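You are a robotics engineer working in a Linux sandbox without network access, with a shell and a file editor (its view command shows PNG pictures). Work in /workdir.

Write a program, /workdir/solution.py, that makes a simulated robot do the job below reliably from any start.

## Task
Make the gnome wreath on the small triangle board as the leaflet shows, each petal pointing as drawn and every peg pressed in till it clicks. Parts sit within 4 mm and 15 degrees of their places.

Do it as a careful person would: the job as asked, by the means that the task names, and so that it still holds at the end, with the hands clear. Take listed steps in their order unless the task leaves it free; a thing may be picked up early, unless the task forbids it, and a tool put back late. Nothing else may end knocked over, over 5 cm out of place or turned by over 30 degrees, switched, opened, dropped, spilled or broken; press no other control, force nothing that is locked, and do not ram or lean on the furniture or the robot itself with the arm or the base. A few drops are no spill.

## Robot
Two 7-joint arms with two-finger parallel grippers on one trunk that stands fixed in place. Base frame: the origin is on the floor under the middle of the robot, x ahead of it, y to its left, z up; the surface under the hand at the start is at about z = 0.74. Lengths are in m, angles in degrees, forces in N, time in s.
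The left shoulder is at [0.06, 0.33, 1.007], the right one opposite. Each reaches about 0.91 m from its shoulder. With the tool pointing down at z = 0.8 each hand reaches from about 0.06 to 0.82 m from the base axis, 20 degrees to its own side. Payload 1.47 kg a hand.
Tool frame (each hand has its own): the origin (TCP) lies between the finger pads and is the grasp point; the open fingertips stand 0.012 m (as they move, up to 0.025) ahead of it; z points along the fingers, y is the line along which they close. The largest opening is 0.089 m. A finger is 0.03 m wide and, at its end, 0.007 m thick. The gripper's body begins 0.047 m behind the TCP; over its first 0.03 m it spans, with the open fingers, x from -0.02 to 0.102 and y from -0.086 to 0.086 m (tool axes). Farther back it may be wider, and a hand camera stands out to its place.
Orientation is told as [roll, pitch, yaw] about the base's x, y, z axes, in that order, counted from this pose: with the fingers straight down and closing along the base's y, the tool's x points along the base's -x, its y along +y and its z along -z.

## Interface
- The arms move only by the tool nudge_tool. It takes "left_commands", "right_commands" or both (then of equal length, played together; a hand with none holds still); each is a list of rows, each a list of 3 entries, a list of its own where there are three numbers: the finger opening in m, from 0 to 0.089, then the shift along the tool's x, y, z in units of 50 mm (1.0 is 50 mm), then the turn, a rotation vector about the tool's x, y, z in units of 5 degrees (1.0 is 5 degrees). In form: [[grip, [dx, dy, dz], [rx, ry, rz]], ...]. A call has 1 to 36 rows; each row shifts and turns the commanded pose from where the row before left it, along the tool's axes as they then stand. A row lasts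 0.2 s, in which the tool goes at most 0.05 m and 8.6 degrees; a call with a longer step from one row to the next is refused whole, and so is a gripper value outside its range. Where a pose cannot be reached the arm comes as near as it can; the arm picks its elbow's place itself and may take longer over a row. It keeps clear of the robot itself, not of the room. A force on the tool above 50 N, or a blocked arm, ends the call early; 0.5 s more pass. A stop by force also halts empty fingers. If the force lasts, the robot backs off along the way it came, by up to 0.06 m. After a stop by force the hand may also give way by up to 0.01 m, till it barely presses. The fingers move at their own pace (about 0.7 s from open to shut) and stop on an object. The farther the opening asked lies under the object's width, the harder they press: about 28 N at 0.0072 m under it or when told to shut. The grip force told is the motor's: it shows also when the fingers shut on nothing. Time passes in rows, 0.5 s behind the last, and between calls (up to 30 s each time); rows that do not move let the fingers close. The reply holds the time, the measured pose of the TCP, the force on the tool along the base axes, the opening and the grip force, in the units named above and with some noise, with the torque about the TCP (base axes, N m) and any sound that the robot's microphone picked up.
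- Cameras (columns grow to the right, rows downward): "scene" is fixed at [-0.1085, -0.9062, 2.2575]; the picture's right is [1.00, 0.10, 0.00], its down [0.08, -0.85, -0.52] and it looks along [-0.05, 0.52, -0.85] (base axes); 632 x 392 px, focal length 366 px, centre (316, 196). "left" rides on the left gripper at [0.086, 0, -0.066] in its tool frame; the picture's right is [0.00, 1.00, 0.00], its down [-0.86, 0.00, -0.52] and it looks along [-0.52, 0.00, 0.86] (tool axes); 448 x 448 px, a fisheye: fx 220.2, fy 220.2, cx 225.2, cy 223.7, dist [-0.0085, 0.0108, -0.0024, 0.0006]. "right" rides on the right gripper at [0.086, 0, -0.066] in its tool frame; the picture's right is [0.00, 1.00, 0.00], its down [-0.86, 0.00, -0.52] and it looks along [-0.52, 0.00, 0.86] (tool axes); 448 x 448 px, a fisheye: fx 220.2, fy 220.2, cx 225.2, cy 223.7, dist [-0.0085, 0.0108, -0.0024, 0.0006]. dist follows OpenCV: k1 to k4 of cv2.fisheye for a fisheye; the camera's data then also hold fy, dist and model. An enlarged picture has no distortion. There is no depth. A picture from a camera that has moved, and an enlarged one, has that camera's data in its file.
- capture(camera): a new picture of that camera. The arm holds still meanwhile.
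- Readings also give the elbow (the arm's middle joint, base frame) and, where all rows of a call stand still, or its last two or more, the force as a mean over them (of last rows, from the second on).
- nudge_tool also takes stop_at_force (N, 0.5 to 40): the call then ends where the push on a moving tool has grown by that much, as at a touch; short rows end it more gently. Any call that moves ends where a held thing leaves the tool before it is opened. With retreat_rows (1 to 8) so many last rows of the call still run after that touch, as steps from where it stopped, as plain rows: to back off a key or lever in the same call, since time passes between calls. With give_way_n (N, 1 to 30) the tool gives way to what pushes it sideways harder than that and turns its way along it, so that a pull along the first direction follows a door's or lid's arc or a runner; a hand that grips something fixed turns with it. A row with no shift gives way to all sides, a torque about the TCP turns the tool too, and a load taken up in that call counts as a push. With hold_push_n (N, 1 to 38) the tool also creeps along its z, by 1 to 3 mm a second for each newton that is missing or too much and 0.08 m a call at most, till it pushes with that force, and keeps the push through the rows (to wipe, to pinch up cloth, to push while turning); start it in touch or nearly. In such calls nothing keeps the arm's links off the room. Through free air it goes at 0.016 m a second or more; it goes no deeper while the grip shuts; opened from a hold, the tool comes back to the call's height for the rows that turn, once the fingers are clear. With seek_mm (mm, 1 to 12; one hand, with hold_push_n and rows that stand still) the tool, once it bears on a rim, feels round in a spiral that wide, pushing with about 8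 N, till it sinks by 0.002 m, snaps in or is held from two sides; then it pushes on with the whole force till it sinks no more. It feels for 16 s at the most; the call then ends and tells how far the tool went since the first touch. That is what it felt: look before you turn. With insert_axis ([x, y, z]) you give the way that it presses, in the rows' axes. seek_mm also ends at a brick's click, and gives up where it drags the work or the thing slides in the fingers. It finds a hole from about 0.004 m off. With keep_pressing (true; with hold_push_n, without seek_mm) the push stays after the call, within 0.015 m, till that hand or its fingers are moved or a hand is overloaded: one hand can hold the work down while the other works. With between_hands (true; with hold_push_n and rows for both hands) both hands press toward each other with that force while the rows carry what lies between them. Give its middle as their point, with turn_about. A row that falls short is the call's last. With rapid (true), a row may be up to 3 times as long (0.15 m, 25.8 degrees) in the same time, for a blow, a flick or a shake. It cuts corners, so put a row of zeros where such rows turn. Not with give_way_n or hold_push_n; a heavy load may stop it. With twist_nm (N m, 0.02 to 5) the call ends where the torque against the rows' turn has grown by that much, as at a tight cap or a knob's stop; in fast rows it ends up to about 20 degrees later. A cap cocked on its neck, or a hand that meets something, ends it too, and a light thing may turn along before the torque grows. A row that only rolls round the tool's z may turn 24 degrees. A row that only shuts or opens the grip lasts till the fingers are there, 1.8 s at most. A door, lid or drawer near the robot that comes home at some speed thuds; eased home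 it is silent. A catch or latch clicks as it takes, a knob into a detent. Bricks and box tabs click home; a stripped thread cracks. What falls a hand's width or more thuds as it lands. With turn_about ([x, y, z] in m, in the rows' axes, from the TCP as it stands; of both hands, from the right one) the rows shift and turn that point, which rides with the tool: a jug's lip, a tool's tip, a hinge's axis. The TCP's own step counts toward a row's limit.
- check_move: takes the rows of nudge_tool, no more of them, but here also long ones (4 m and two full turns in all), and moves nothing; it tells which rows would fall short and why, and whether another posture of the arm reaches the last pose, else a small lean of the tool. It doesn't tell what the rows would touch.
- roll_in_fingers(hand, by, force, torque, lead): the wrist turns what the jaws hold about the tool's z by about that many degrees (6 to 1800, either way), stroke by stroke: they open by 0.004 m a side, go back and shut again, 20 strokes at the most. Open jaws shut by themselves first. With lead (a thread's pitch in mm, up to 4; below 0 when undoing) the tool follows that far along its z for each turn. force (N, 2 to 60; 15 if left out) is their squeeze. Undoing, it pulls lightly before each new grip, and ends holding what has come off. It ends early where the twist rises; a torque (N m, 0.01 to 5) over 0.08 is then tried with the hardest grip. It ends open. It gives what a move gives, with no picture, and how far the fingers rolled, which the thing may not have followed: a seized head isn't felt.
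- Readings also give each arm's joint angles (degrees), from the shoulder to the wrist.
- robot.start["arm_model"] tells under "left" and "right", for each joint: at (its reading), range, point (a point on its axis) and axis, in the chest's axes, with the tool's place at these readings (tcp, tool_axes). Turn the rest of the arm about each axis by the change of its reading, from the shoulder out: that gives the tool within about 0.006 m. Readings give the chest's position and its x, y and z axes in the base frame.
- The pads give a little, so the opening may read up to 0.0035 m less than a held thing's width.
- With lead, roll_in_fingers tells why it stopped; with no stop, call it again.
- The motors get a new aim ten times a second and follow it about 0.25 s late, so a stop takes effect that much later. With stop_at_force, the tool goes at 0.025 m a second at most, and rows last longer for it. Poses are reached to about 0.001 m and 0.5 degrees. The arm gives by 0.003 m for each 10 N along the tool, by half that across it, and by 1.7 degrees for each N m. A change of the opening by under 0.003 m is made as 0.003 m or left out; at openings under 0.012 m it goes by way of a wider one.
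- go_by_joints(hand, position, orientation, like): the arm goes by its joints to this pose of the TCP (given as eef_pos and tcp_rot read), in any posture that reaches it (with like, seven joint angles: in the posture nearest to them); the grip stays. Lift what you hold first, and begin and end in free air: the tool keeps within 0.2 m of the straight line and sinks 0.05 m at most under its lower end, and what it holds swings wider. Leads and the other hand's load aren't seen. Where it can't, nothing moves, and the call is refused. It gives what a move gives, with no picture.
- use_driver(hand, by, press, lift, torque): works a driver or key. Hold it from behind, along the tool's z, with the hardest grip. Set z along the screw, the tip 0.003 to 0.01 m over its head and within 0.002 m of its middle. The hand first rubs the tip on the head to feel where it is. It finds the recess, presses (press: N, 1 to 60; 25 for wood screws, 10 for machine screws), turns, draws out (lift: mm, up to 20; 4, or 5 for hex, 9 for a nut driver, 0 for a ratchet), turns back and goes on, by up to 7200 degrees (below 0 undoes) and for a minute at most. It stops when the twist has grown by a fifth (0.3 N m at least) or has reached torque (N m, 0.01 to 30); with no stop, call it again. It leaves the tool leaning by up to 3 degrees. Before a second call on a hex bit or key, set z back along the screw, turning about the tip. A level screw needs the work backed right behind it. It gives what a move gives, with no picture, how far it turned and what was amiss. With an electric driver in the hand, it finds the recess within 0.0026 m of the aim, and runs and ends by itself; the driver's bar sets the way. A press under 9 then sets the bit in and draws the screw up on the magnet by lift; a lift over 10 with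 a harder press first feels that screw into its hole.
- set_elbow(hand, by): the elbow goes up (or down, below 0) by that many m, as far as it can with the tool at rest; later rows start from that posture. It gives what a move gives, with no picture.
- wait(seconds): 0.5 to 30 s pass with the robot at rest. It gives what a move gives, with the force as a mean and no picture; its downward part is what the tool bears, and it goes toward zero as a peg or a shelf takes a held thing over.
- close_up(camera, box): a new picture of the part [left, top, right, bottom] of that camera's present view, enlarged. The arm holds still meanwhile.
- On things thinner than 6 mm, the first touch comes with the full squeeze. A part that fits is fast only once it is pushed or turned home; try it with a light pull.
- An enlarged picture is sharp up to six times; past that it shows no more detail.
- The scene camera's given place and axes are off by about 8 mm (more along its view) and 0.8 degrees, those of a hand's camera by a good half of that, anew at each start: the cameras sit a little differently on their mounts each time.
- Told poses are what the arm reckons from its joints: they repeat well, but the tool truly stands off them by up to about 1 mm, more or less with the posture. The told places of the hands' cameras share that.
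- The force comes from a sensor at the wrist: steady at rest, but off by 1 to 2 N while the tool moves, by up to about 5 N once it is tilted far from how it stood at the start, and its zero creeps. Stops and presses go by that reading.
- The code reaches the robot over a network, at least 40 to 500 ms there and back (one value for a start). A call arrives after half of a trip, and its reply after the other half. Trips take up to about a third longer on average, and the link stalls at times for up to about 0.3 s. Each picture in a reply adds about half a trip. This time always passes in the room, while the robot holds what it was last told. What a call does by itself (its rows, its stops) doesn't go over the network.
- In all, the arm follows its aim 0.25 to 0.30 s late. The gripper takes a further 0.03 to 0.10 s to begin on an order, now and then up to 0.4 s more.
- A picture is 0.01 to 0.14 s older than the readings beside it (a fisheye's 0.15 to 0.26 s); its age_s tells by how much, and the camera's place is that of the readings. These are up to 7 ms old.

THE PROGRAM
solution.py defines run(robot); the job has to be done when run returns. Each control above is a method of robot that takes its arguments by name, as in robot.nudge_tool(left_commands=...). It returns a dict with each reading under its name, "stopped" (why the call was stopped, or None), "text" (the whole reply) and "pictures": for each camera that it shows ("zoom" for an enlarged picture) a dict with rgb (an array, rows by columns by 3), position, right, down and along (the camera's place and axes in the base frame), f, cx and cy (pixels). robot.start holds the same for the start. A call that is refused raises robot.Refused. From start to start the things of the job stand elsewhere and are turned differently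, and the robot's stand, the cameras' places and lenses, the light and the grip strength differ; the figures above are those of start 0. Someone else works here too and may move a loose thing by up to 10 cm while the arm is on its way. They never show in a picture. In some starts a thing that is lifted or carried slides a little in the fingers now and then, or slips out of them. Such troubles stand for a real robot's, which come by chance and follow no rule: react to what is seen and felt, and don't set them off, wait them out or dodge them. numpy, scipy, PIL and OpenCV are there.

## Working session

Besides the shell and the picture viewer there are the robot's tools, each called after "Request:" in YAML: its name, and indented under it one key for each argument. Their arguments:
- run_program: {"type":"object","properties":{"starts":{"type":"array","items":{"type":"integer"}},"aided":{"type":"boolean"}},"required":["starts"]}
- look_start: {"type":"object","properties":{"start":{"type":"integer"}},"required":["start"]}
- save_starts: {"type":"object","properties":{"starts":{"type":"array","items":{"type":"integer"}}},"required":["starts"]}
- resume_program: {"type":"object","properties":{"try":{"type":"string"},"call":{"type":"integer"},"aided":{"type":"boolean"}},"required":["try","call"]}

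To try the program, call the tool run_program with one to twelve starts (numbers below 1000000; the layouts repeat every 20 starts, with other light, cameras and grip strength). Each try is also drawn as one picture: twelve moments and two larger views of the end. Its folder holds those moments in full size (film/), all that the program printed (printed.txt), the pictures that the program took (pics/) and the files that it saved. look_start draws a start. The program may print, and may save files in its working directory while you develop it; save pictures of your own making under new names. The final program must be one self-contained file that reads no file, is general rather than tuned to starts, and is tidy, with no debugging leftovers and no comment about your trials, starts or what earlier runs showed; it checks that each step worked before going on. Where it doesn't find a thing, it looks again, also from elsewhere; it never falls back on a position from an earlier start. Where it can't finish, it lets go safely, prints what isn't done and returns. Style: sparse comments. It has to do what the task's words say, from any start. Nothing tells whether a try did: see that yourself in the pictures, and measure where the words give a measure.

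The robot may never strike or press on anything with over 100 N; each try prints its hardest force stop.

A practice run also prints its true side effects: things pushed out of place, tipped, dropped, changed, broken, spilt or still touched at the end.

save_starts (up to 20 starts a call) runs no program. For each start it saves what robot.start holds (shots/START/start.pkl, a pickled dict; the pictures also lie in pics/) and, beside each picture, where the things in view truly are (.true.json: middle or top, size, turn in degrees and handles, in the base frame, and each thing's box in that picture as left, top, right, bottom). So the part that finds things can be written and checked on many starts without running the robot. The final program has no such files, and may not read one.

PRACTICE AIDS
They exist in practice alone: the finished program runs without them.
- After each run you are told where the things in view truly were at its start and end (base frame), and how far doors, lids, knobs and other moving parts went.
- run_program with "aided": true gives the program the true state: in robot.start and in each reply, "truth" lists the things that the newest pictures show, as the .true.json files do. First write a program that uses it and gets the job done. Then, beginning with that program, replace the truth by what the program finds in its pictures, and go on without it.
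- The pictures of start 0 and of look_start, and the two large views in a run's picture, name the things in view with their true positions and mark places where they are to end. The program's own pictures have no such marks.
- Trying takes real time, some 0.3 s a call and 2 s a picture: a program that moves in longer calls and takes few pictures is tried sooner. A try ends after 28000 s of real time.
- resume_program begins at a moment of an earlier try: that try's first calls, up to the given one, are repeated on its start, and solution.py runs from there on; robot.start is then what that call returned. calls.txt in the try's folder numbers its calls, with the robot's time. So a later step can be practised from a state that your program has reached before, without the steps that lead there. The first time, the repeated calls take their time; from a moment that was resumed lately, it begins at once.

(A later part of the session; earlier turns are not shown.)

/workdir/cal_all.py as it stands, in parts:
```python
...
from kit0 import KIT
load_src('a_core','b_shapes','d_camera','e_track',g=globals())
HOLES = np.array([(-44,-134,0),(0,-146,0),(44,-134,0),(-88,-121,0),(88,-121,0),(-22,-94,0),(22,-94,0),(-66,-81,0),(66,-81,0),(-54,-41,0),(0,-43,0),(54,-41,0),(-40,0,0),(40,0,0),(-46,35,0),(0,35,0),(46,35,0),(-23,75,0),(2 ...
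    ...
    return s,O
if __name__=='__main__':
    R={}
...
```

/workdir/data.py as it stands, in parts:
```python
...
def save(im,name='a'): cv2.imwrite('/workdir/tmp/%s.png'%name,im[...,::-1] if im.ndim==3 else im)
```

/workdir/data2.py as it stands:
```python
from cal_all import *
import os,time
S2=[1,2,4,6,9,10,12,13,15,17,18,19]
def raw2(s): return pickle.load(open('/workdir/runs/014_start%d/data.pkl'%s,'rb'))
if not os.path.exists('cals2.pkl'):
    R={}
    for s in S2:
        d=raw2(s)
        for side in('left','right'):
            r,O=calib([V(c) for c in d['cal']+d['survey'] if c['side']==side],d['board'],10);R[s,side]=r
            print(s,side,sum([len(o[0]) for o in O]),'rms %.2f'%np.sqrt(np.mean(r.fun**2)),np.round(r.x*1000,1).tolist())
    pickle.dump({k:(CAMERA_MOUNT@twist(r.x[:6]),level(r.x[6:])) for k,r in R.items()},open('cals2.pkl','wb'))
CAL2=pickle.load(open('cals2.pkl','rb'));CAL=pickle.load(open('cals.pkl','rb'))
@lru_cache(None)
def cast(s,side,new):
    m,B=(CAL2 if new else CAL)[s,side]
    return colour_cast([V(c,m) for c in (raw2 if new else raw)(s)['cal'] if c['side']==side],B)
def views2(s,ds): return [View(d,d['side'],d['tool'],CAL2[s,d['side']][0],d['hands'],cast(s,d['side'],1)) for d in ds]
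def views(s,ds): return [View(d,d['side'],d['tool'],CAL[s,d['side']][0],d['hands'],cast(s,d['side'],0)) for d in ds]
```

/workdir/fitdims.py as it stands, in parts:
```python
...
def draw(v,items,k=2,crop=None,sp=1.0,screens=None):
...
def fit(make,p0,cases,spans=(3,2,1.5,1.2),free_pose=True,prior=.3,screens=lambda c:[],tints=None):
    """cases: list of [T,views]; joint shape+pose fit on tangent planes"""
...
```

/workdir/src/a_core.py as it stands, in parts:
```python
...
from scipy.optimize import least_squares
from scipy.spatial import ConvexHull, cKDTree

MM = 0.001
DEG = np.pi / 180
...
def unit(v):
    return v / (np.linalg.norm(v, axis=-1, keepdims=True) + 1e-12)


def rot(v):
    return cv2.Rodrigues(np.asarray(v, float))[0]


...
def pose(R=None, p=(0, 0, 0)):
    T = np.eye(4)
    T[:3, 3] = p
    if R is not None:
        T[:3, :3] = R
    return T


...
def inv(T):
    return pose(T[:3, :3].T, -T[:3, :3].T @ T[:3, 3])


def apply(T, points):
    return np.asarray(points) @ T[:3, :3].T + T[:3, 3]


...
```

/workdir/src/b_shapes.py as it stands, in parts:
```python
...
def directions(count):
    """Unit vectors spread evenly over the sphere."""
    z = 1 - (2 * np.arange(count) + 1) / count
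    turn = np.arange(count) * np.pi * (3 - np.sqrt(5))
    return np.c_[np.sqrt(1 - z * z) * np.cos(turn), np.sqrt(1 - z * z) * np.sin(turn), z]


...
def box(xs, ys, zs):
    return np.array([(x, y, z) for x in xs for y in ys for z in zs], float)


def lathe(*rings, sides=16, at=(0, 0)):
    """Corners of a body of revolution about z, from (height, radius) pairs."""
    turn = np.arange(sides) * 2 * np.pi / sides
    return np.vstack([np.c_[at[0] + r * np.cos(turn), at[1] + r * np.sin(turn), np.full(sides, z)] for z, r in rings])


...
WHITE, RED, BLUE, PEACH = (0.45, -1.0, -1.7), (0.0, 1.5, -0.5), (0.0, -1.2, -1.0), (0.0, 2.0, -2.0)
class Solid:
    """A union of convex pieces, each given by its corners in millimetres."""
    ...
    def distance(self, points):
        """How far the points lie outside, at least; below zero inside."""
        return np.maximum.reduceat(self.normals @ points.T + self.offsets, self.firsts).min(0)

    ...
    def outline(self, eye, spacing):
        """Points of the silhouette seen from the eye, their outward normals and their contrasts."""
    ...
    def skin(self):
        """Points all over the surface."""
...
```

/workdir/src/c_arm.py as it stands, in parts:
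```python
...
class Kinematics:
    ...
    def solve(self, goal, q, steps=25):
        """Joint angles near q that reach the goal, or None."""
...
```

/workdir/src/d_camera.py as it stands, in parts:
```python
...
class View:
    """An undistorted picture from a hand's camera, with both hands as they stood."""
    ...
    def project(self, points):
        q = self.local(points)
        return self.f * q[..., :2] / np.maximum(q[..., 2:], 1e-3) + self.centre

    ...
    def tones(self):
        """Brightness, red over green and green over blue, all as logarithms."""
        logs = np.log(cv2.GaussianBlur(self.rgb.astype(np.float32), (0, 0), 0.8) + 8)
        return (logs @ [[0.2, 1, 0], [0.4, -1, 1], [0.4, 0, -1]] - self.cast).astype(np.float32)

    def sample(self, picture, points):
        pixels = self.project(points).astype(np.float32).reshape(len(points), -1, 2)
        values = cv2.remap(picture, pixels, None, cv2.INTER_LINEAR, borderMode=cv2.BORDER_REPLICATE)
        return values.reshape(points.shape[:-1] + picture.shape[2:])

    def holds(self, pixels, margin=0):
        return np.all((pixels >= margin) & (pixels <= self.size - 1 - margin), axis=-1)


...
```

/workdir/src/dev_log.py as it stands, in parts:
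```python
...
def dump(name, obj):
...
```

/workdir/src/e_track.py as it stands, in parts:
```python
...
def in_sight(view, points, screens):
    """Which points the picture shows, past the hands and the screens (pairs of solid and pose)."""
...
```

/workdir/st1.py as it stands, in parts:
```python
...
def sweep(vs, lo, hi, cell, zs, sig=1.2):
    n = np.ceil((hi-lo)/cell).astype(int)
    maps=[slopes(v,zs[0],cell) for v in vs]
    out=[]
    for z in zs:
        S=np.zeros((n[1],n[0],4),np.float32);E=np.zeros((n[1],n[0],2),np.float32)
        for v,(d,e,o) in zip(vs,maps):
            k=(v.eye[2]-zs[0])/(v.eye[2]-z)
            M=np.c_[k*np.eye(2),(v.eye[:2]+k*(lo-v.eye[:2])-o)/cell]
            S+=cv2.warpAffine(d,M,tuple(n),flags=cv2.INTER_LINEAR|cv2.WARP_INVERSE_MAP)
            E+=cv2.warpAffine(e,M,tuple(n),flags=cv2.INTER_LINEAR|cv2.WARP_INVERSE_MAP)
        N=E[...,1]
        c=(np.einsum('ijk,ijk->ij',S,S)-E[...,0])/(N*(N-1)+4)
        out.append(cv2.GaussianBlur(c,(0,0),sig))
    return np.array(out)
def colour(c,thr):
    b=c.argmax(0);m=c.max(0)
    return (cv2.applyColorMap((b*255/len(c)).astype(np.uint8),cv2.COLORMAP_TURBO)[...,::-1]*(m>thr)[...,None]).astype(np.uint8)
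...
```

View /workdir/tmp/a.png

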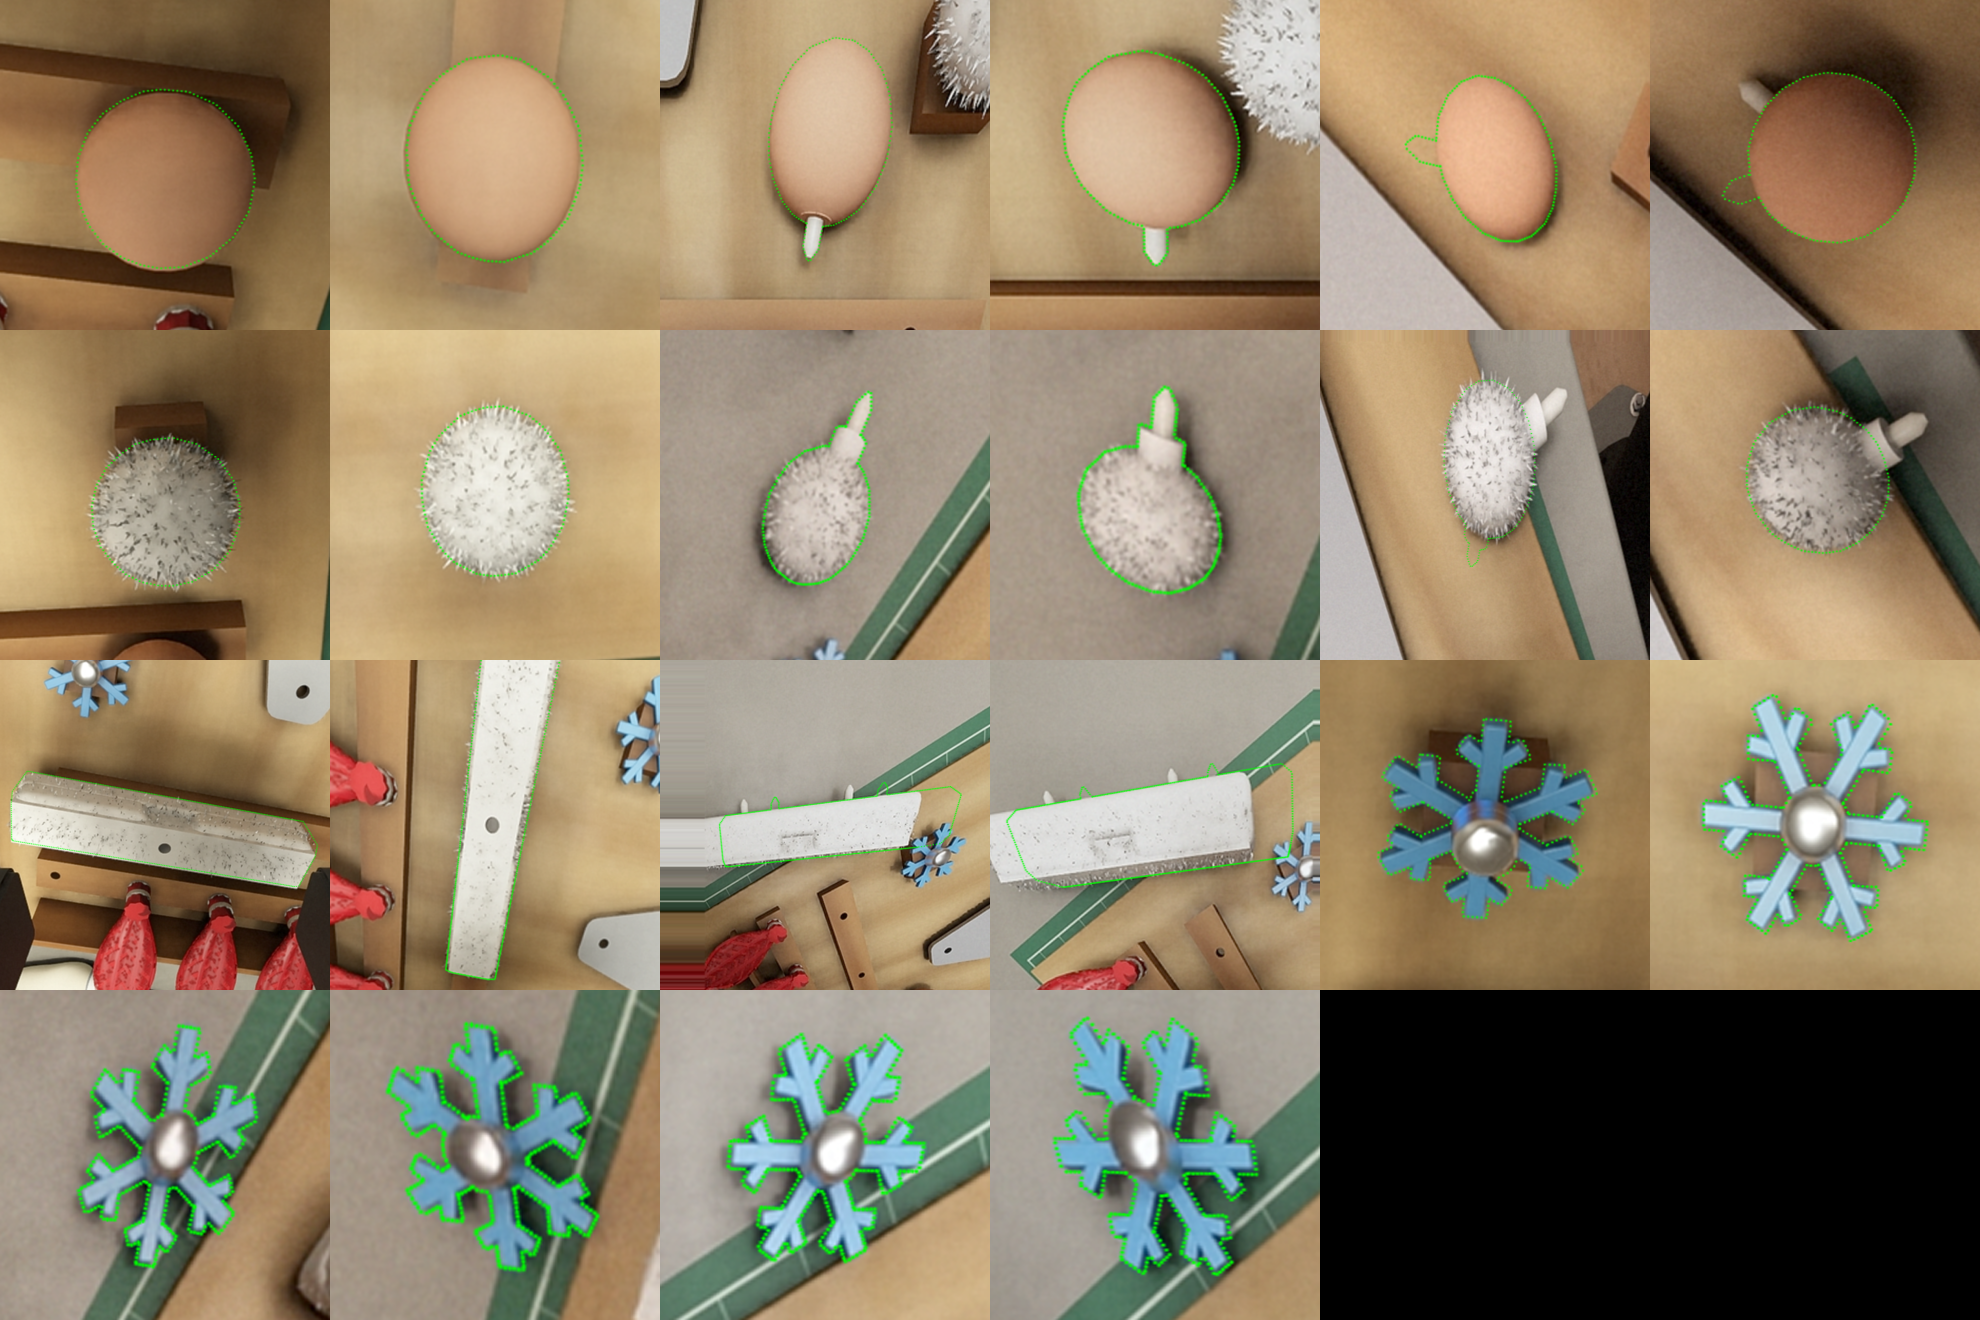

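```bash
cd /workdir
cat > src/f_models.py <<'EOF'


# ---------------------------------------------------------------- the kit and its parts
# Sizes are in millimetres. The board's frame has its origin on top, between the brim's holes,
# with y toward the tip. A part's frame has its origin at the foot, with the peg along -z.

TABLE = -22.2 * MM
PEG = 11 * MM
LEAF_ROOT, LEAF_TIP = np.array([6.5, 0, 15.1]), np.array([84.0, 0, 49.0])
LEAF_AXIS = unit(LEAF_TIP - LEAF_ROOT)
LEAF_NORMAL = np.cross(LEAF_AXIS, Y)


def peg(x=0):
    return lathe((-11.2, 0.7), (-7.7, 3), (2, 3), sides=12, at=(x, 0))


def ball(radius, height):
    return directions(140) * radius * 1.008 + height * Z


def petal(colour):
    sections = [(0, 7, 3), (0.22, 15.5, 3.8), (0.36, 19.5, 4.2), (0.5, 21.5, 4.1), (0.64, 20, 3.8),
                (0.78, 15.5, 2.7), (0.9, 8.6, 1.5), (1, 1.2, 0.5)]
    ring = lathe((0, 1), sides=8)
    leaf = np.vstack([LEAF_ROOT + s * (LEAF_TIP - LEAF_ROOT) + ring[:, :1] * wide * Y + ring[:, 1:2] * thick * LEAF_NORMAL
                      for s, wide, thick in sections])
    return Solid(lathe((0, 8.5), (22.6, 8.5)), leaf, peg(), contrasts=[colour, colour, WHITE])


def snowflake():
    arm = box((-2.7, 2.7), (0, 24), (0.8, 3.6))
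    twigs = [box((-1.9, 1.9), (0, 7.4), (0.8, 3.6)) @ rot(Z * side).T + 15 * Y for side in (-1, 1)]
    blue = [piece @ rot(Z * k * 60 * DEG).T for k in range(6) for piece in [arm] + twigs]
    knob = lathe((1, 7.3), (10.5, 7.3), (14, 6.3), (16.8, 3.6), (17.8, 0.1))
    return Solid(*blue, knob, peg(), contrasts=[BLUE] * 18 + [WHITE] * 2)


def brim():
    body = np.vstack([box((-82.5, 82.5), (-12, 12), (35, 34)), box((-83.5, 83.5), (-15.5, 15.5), (6, 30)),
                      box((-79, 79), (-12, 12), (0, 1))])
    return Solid(body, peg(-40), peg(40))


SOLIDS = {
    'white petal': petal(WHITE),
    'red petal': petal(RED),
    'brim': brim(),
    'nose': Solid(ball(20.8, 20.5), peg(), contrasts=[PEACH, WHITE]),
    'pompom': Solid(ball(19.4, 24), lathe((0, 6), (10, 6)), peg()),
    'snowflake': snowflake(),
}


def seat(x, y, z=0, turn=0):
    return pose(rot(Z * turn * DEG), np.array([x, y, z]) * MM)


# The leaflet's steps, in their order.
STEPS = (
    [('white petal', seat(x, y, turn=-90)) for x, y in
     ((0, -146), (44, -134), (-44, -134), (88, -121), (-88, -121), (22, -94), (-22, -94), (66, -81), (-66, -81))]
    + [('brim', seat(0, 0)), ('nose', seat(0, -43))]
    + [('white petal', seat(x, -41, turn=-90)) for x in (54, -54)]
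    + [('red petal', seat(x, y, turn=90)) for x, y in ((23, 75), (-23, 75), (0, 35), (46, 35), (-46, 35))]
    + [('pompom', seat(0, 182)), ('snowflake', seat(0, 0, 35))])

HOLES = np.array([T[:3, 3] for kind, T in STEPS if kind not in ('brim', 'snowflake')] + [X * 0.04, X * -0.04])

HOLDERS = (
    [('white petal', seat(x, -259.8, 1, -90)) for x in range(-135, 136, 54)]
    + [('white petal', seat(x, -366.8, 1, -90)) for x in range(-108, 109, 54)]
    + [('red petal', seat(x, 336, 1, 90)) for x in range(-120, 121, 60)]
    + [('brim', seat(55, 270.5, 1)), ('nose', seat(-105, 270.5, 1)),
       ('pompom', seat(-110, 193, 1)), ('snowflake', seat(110, 193, 1))])

BOARD = Solid(np.vstack([lathe((-13, 10), (0, 10), at=at) for at in ((118, -150.6), (-118, -150.6), (7, 188), (-7, 188))]))

RACKS = Solid(
    box((-164.5, 164.5), (-451, 428), (-22, -13)),
    box((-148, 148), (-273, -247), (-13, 1)), box((-148, 148), (-298.5, -292), (-13, 27.5)),
    box((-121, 121), (-380, -354), (-13, 1)), box((-121, 121), (-405.5, -399), (-13, 27.5)),
    box((-133, 133), (323, 349), (-13, 1)), box((-133, 133), (368, 374.5), (-13, 27.5)),
    box((-125, 125), (257.5, 284), (-13, 1)),
    box((-123, -97), (180, 206), (-13, 1)), box((97, 123), (180, 206), (-13, 1)))


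def has_colour(kind, tones):
    red, yellow = tones[..., 1], tones[..., 2]
    if kind == 'red petal':
        return red > 0.7
    if kind == 'snowflake':
        return (red < -0.08) & (yellow < -0.04)
    if kind == 'nose':
        return (red > 0.12) & (red < 0.6) & (red - yellow > -0.07)
    return (np.abs(red) < 0.13) & (np.abs(yellow) < 0.2)
EOF
cat > src/g_scan.py <<'EOF'


# ---------------------------------------------------------------- finding things

def edge_map(view, level, cell, low, high):
    """The picture's edge directions as laid on a level plane, and that map's corner."""
    height = view.eye[2] - level
    low = np.maximum(np.minimum(low, view.eye[:2] + 1.5 * (low - view.eye[:2])), view.eye[:2] - height)
    high = np.minimum(np.maximum(high, view.eye[:2] + 1.5 * (high - view.eye[:2])), view.eye[:2] + height)
    if np.any(high - low < 10 * cell):
        return None
    spots = np.dstack(np.meshgrid(np.arange(low[0], high[0], cell), np.arange(low[1], high[1], cell), [level]))
    soft = cv2.GaussianBlur(view.tones, (0, 0), 0.4 * cell * view.f / height)
    flat = view.sample(soft @ np.float32([[1, 0], [0, 1.2], [0, 1.2]]), spots)
    slopes = np.dstack([cv2.Sobel(flat, -1, 1, 0), cv2.Sobel(flat, -1, 0, 1)]) / np.float32(8 * cell / MM)
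    size = np.linalg.norm(slopes, axis=-1) + 1e-6
    peak = cv2.dilate(size, np.ones((5, 5), np.uint8))
    seen = view.holds(view.project(spots), 2) & (np.linalg.norm(spots - view.eye, axis=-1) < 1.42 * height)
    slopes *= (seen * (size / peak) ** 2 / np.hypot(size, 0.025))[..., None]
    return slopes, np.dstack([(slopes ** 2).sum(-1), seen]).astype(np.float32), low


def edge_cloud(views, low, high, table, cell):
    """Points in space where the pictures agree on an edge: a sweep of level planes."""
    maps = [(view.eye, edge_map(view, table, cell, low, high)) for view in views]
    size = np.ceil((high - low) / cell).astype(int)
    best, heights = np.zeros((2, size[1], size[0]), np.float32)
    for z in table + np.arange(-1.5, 85, 1.5) * MM:
        total, tally = np.zeros((size[1], size[0], 4), np.float32), np.zeros((size[1], size[0], 2), np.float32)
        for eye, (slopes, counts, corner) in (entry for entry in maps if entry[1]):
            scale = (eye[2] - table) / (eye[2] - z)
            offset = (eye[:2] + scale * (low - eye[:2]) - corner) / cell
            first = np.clip(-offset / scale, 0, size).astype(int)
            last = np.clip((counts.shape[1::-1] - offset) / scale, 0, size).astype(int)
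            if np.all(last > first):
                M = np.c_[scale * np.eye(2), offset + scale * first]
                for source, target in ((slopes, total), (counts, tally)):
                    target[first[1]:last[1], first[0]:last[0]] += cv2.warpAffine(
                        source, M, (last - first).tolist(), flags=cv2.INTER_LINEAR | cv2.WARP_INVERSE_MAP)
        pairs = tally[..., 1] * (tally[..., 1] - 1)
        agreement = cv2.GaussianBlur((np.einsum('ijk,ijk->ij', total, total) - tally[..., 0]) / (pairs + 4), (0, 0), 0.8)
        heights[agreement > best] = z
        best = np.maximum(best, agreement)
    rows, cols = np.nonzero(best > 0.2)
    return np.c_[low[0] + cell * cols, low[1] + cell * rows, heights[rows, cols]]


def clumps(points, gap, least):
    """The groups of at least so many points that hang together, the largest first."""
    pairs = cKDTree(points).query_pairs(gap, output_type='ndarray')
    links = coo_matrix((np.ones(len(pairs)), pairs.T), shape=(len(points),) * 2)
    labels = connected_components(links, directed=False)[1]
    counts = np.bincount(labels)
    return [points[labels == k] for k in np.argsort(-counts) if counts[k] >= least]


@lru_cache(maxsize=None)
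def outlines(solid):
    """The solid's silhouette from every side, padded to one length, with weights."""
    sides = directions(250)
    found = [solid.outline(solid.middle + 0.25 * side, solid.radius / 10)[0] - solid.middle for side in sides]
    count = max(map(len, found))
    return (sides, np.array([np.resize(points, (count, 3)) for points in found]),
            np.array([np.arange(count) < len(points) for points in found]))


def guesses(solid, cloud, table, starts):
    """Poses whose silhouettes from above lie along the cloud, the best first."""
    cell, chance = 2 * MM, np.random.default_rng(len(cloud))
    low = cloud.min(0) - 0.02
    grid = np.full(np.ceil((cloud.max(0) + 0.02 - low) / cell).astype(int), -1)
    grid[tuple(((cloud - low) / cell).astype(int).T)] = np.arange(len(cloud))
    nearest = grid[tuple(ndimage.distance_transform_edt(grid < 0, return_distances=False, return_indices=True))]
    sides, shapes, valid = outlines(solid)
    seeds = cloud[chance.integers(len(cloud), size=60)]
    seeds = np.array([cloud[np.linalg.norm(cloud - seed, axis=1) < solid.radius].mean(0) for seed in seeds])
    p = seeds[chance.integers(60, size=starts)] + chance.normal(0, 4 * MM, (starts, 3))
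    R = Rotation.from_quat(chance.normal(size=(starts, 4))).as_matrix()
    for k, soft in enumerate(np.geomspace(8 * MM, 1.8 * MM, 18)):
        side = (R[:, 2] @ sides.T).argmax(1)
        points = shapes[side] @ R.transpose(0, 2, 1) + p[:, None]
        cells = np.clip(((points - low) / cell).astype(int), 0, np.array(grid.shape) - 1)
        pull = cloud[nearest[cells[..., 0], cells[..., 1], cells[..., 2]]] - points
        match = valid[side] / (1 + (pull ** 2).sum(-1) / soft ** 2)
        sunk = np.maximum(table - (points[..., 2]).min(1), 0)
        merit = (match - 0.45 * valid[side]).sum(1) - sunk / MM
        weights = (match ** 2 / (match ** 2).sum(1, keepdims=True))[..., None]
        centre = (weights * points).sum(1)
        arms = points - centre[:, None]
        spread = (weights * arms).transpose(0, 2, 1) @ arms
        inertia = np.trace(spread, axis1=1, axis2=2)[:, None, None] * np.eye(3) - spread + 1e-6 * np.eye(3)
        turn = np.linalg.solve(inertia, (weights * np.cross(arms, pull)).sum(1)[..., None])[..., 0]
        step = Rotation.from_rotvec(1.5 * turn).as_matrix()
        R, p = step @ R, (step @ (p - centre)[..., None])[..., 0] + centre + 1.5 * (weights * pull).sum(1)
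        keep = np.argsort(-merit)[:len(p) // 2 if k in (3, 7) else len(p)]
        R, p = R[keep], p[keep]
    return [pose(r, middle - r @ solid.middle) for r, middle in zip(R, p)]


def alike(solid, A, B, tolerance):
    """Whether the solid fills much the same space at both poses."""
    probes = np.vstack([piece[[0, len(piece) // 2, -1]] for piece in solid.pieces])
    return solid.distance(apply(inv(B) @ A, probes)).max() < tolerance


def colour_share(kind, T, views, screens):
    """How much of what the pictures show at this pose has the part's colour."""
    points = apply(T, SOLIDS[kind].skin[::5])
    votes = [[False]]
    for view in views:
        seen = points[in_sight(view, points, screens)]
        if len(seen):
            votes.append(has_colour(kind, view.sample(view.tones, seen[None])[0]))
    return np.concatenate(votes).mean()
EOF
sed -i 's/^from scipy.spatial import ConvexHull, cKDTree/from scipy.sparse import coo_matrix\nfrom scipy.sparse.csgraph import connected_components\nfrom scipy.spatial import ConvexHull, cKDTree\nfrom scipy.spatial.transform import Rotation/' src/a_core.py
sed -i "s/'d_camera','e_track',/'d_camera','e_track','f_models','g_scan',/; /^HOLES = /d" cal_all.py
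cat > st2.py <<'EOF'
from fitdims import *
def show(P,lo,hi,tab,cell=.001):
    n=np.ceil((hi-lo)/cell).astype(int)+2;im=np.zeros((n[1],n[0],3),np.uint8)
    col=cv2.applyColorMap(np.clip((P[:,2]-tab)/.085*235+20,0,255).astype(np.uint8)[None],cv2.COLORMAP_TURBO)[0,:,::-1]
    u=((P[:,:2]-lo)/cell+.5).astype(int)
    for a in(0,1):
        for b in(0,1): im[u[:,1]+a,u[:,0]+b]=col
    return im
if __name__=='__main__':
    ims=[];C={}
    for s in S2:
        vs=views2(s,raw2(s)['survey']);B=CAL2[s,'left'][1];t=time.time()
        lo,hi=B[:2,3]-[.22,.56],B[:2,3]+[.36,.56]
        P=edge_cloud(vs,lo,hi,B[2,3]+TABLE,.00125);C[s]=P;print(s,len(P),time.time()-t)
        Q=apply(inv(B),P);k=(RACKS.distance(Q)>2.5*MM)&(BOARD.distance(Q)>2.5*MM)&(Q[:,2]>TABLE+2*MM)
        if s in(4,2,18): ims.append(show(np.vstack(clumps(P[k],.003,15)),lo,hi,B[2,3]+TABLE))
    save(np.hstack(ims));pickle.dump(C,open('clouds.pkl','wb'))
EOF
python3 st2.py
```

```text
1 46339 4.197381258010864
2 56531 3.8918914794921875
4 49852 3.955899238586426
6 50059 4.074336290359497
9 50863 4.580810785293579
10 49168 4.618001937866211
12 52850 4.719297170639038
13 54233 4.787364721298218
15 51539 4.700361728668213
17 56464 4.786149501800537
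18 52870 4.392212390899658
19 53761 4.889068603515625
```

View /workdir/tmp/a.png

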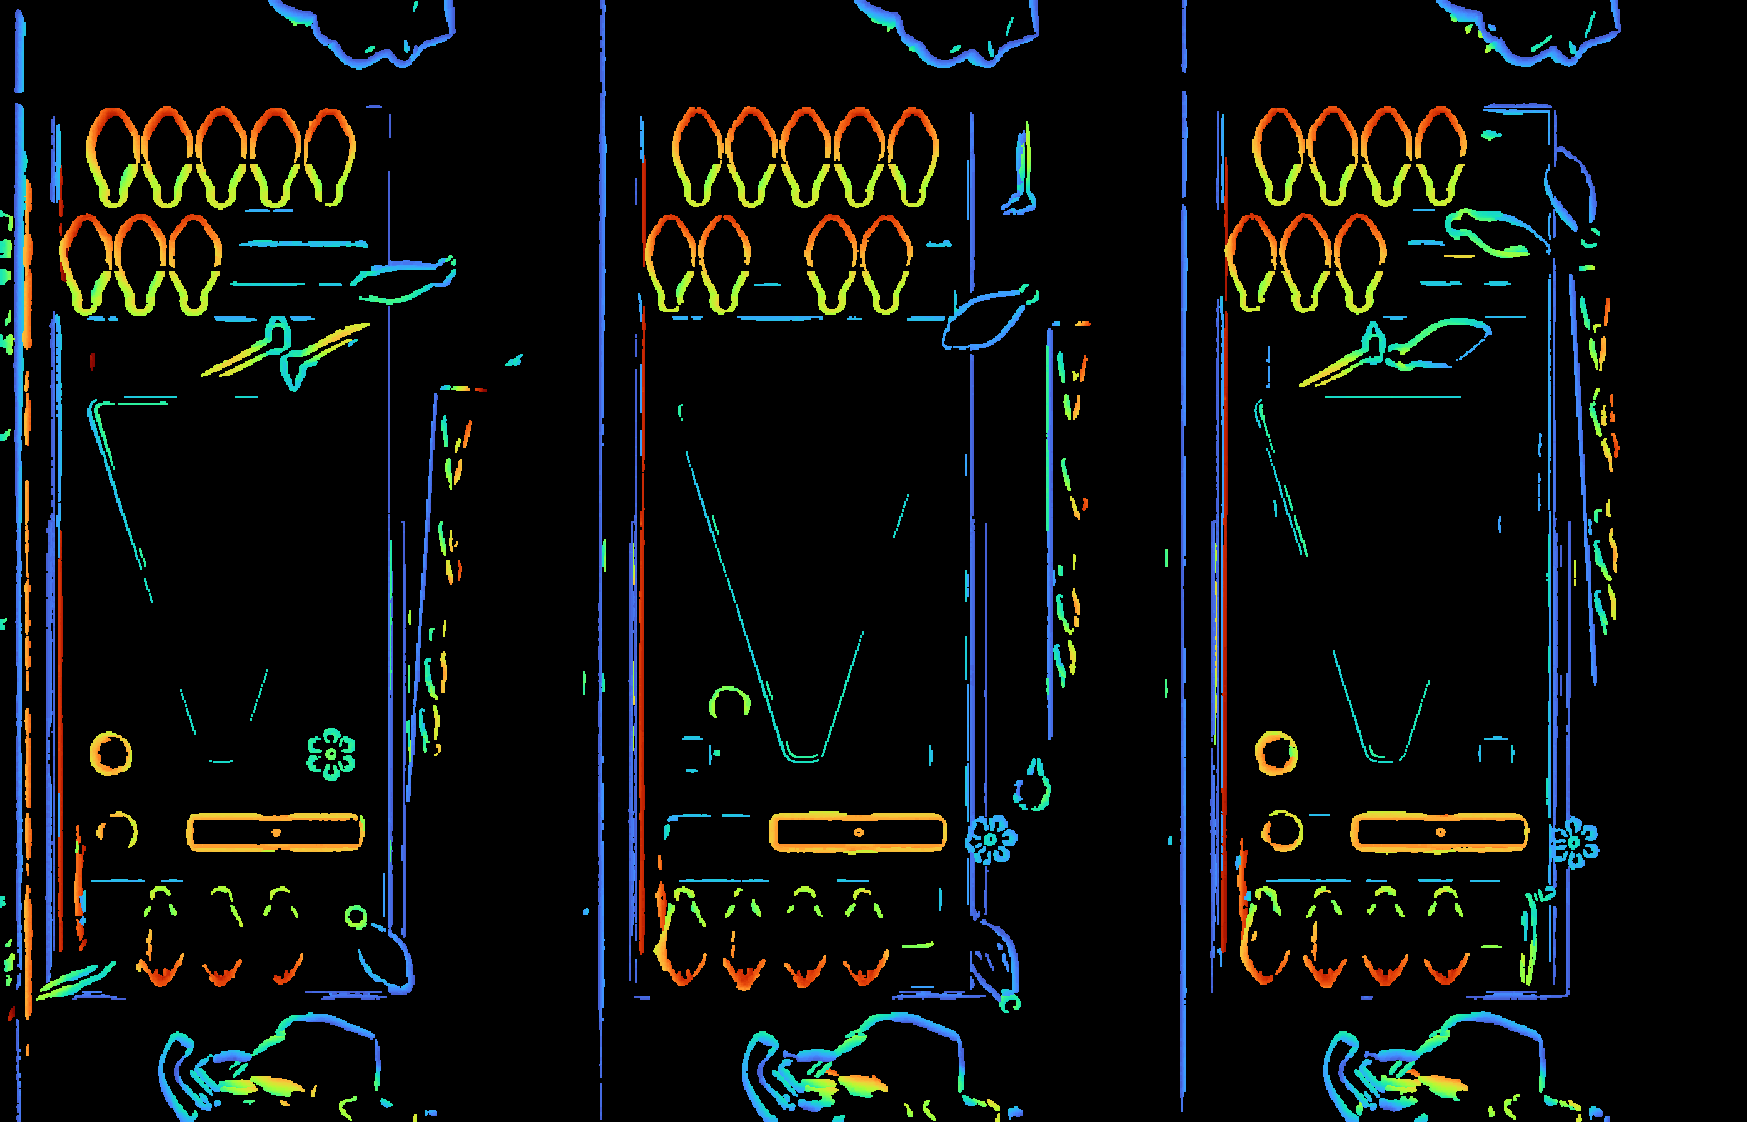

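```bash
cd /workdir && ls && wc -l src/*
```

```text
ba0.py
ba1.py
ba2.py
base.py
cal0.pkl
cal_all.py
cals.pkl
cals2.pkl
clouds.pkl
data.py
data2.py
fit4.py
fitdims.py
fitkit.py
fitparts.py
kit0.py
log.txt
mont.py
pics
rect.py
runs
shots
show_kit.py
solution.py
src
st0.py
st1.py
st2.py
start0
stitch.py
tints.py
tmp
  100 src/a_core.py
  110 src/b_shapes.py
  153 src/c_arm.py
   93 src/d_camera.py
   31 src/dev_collect.py
   47 src/dev_collect2.py
   41 src/dev_ho.py
   32 src/dev_log.py
    3 src/dev_tab.py
   63 src/e_track.py
   96 src/f_models.py
  114 src/g_scan.py
  883 total
```

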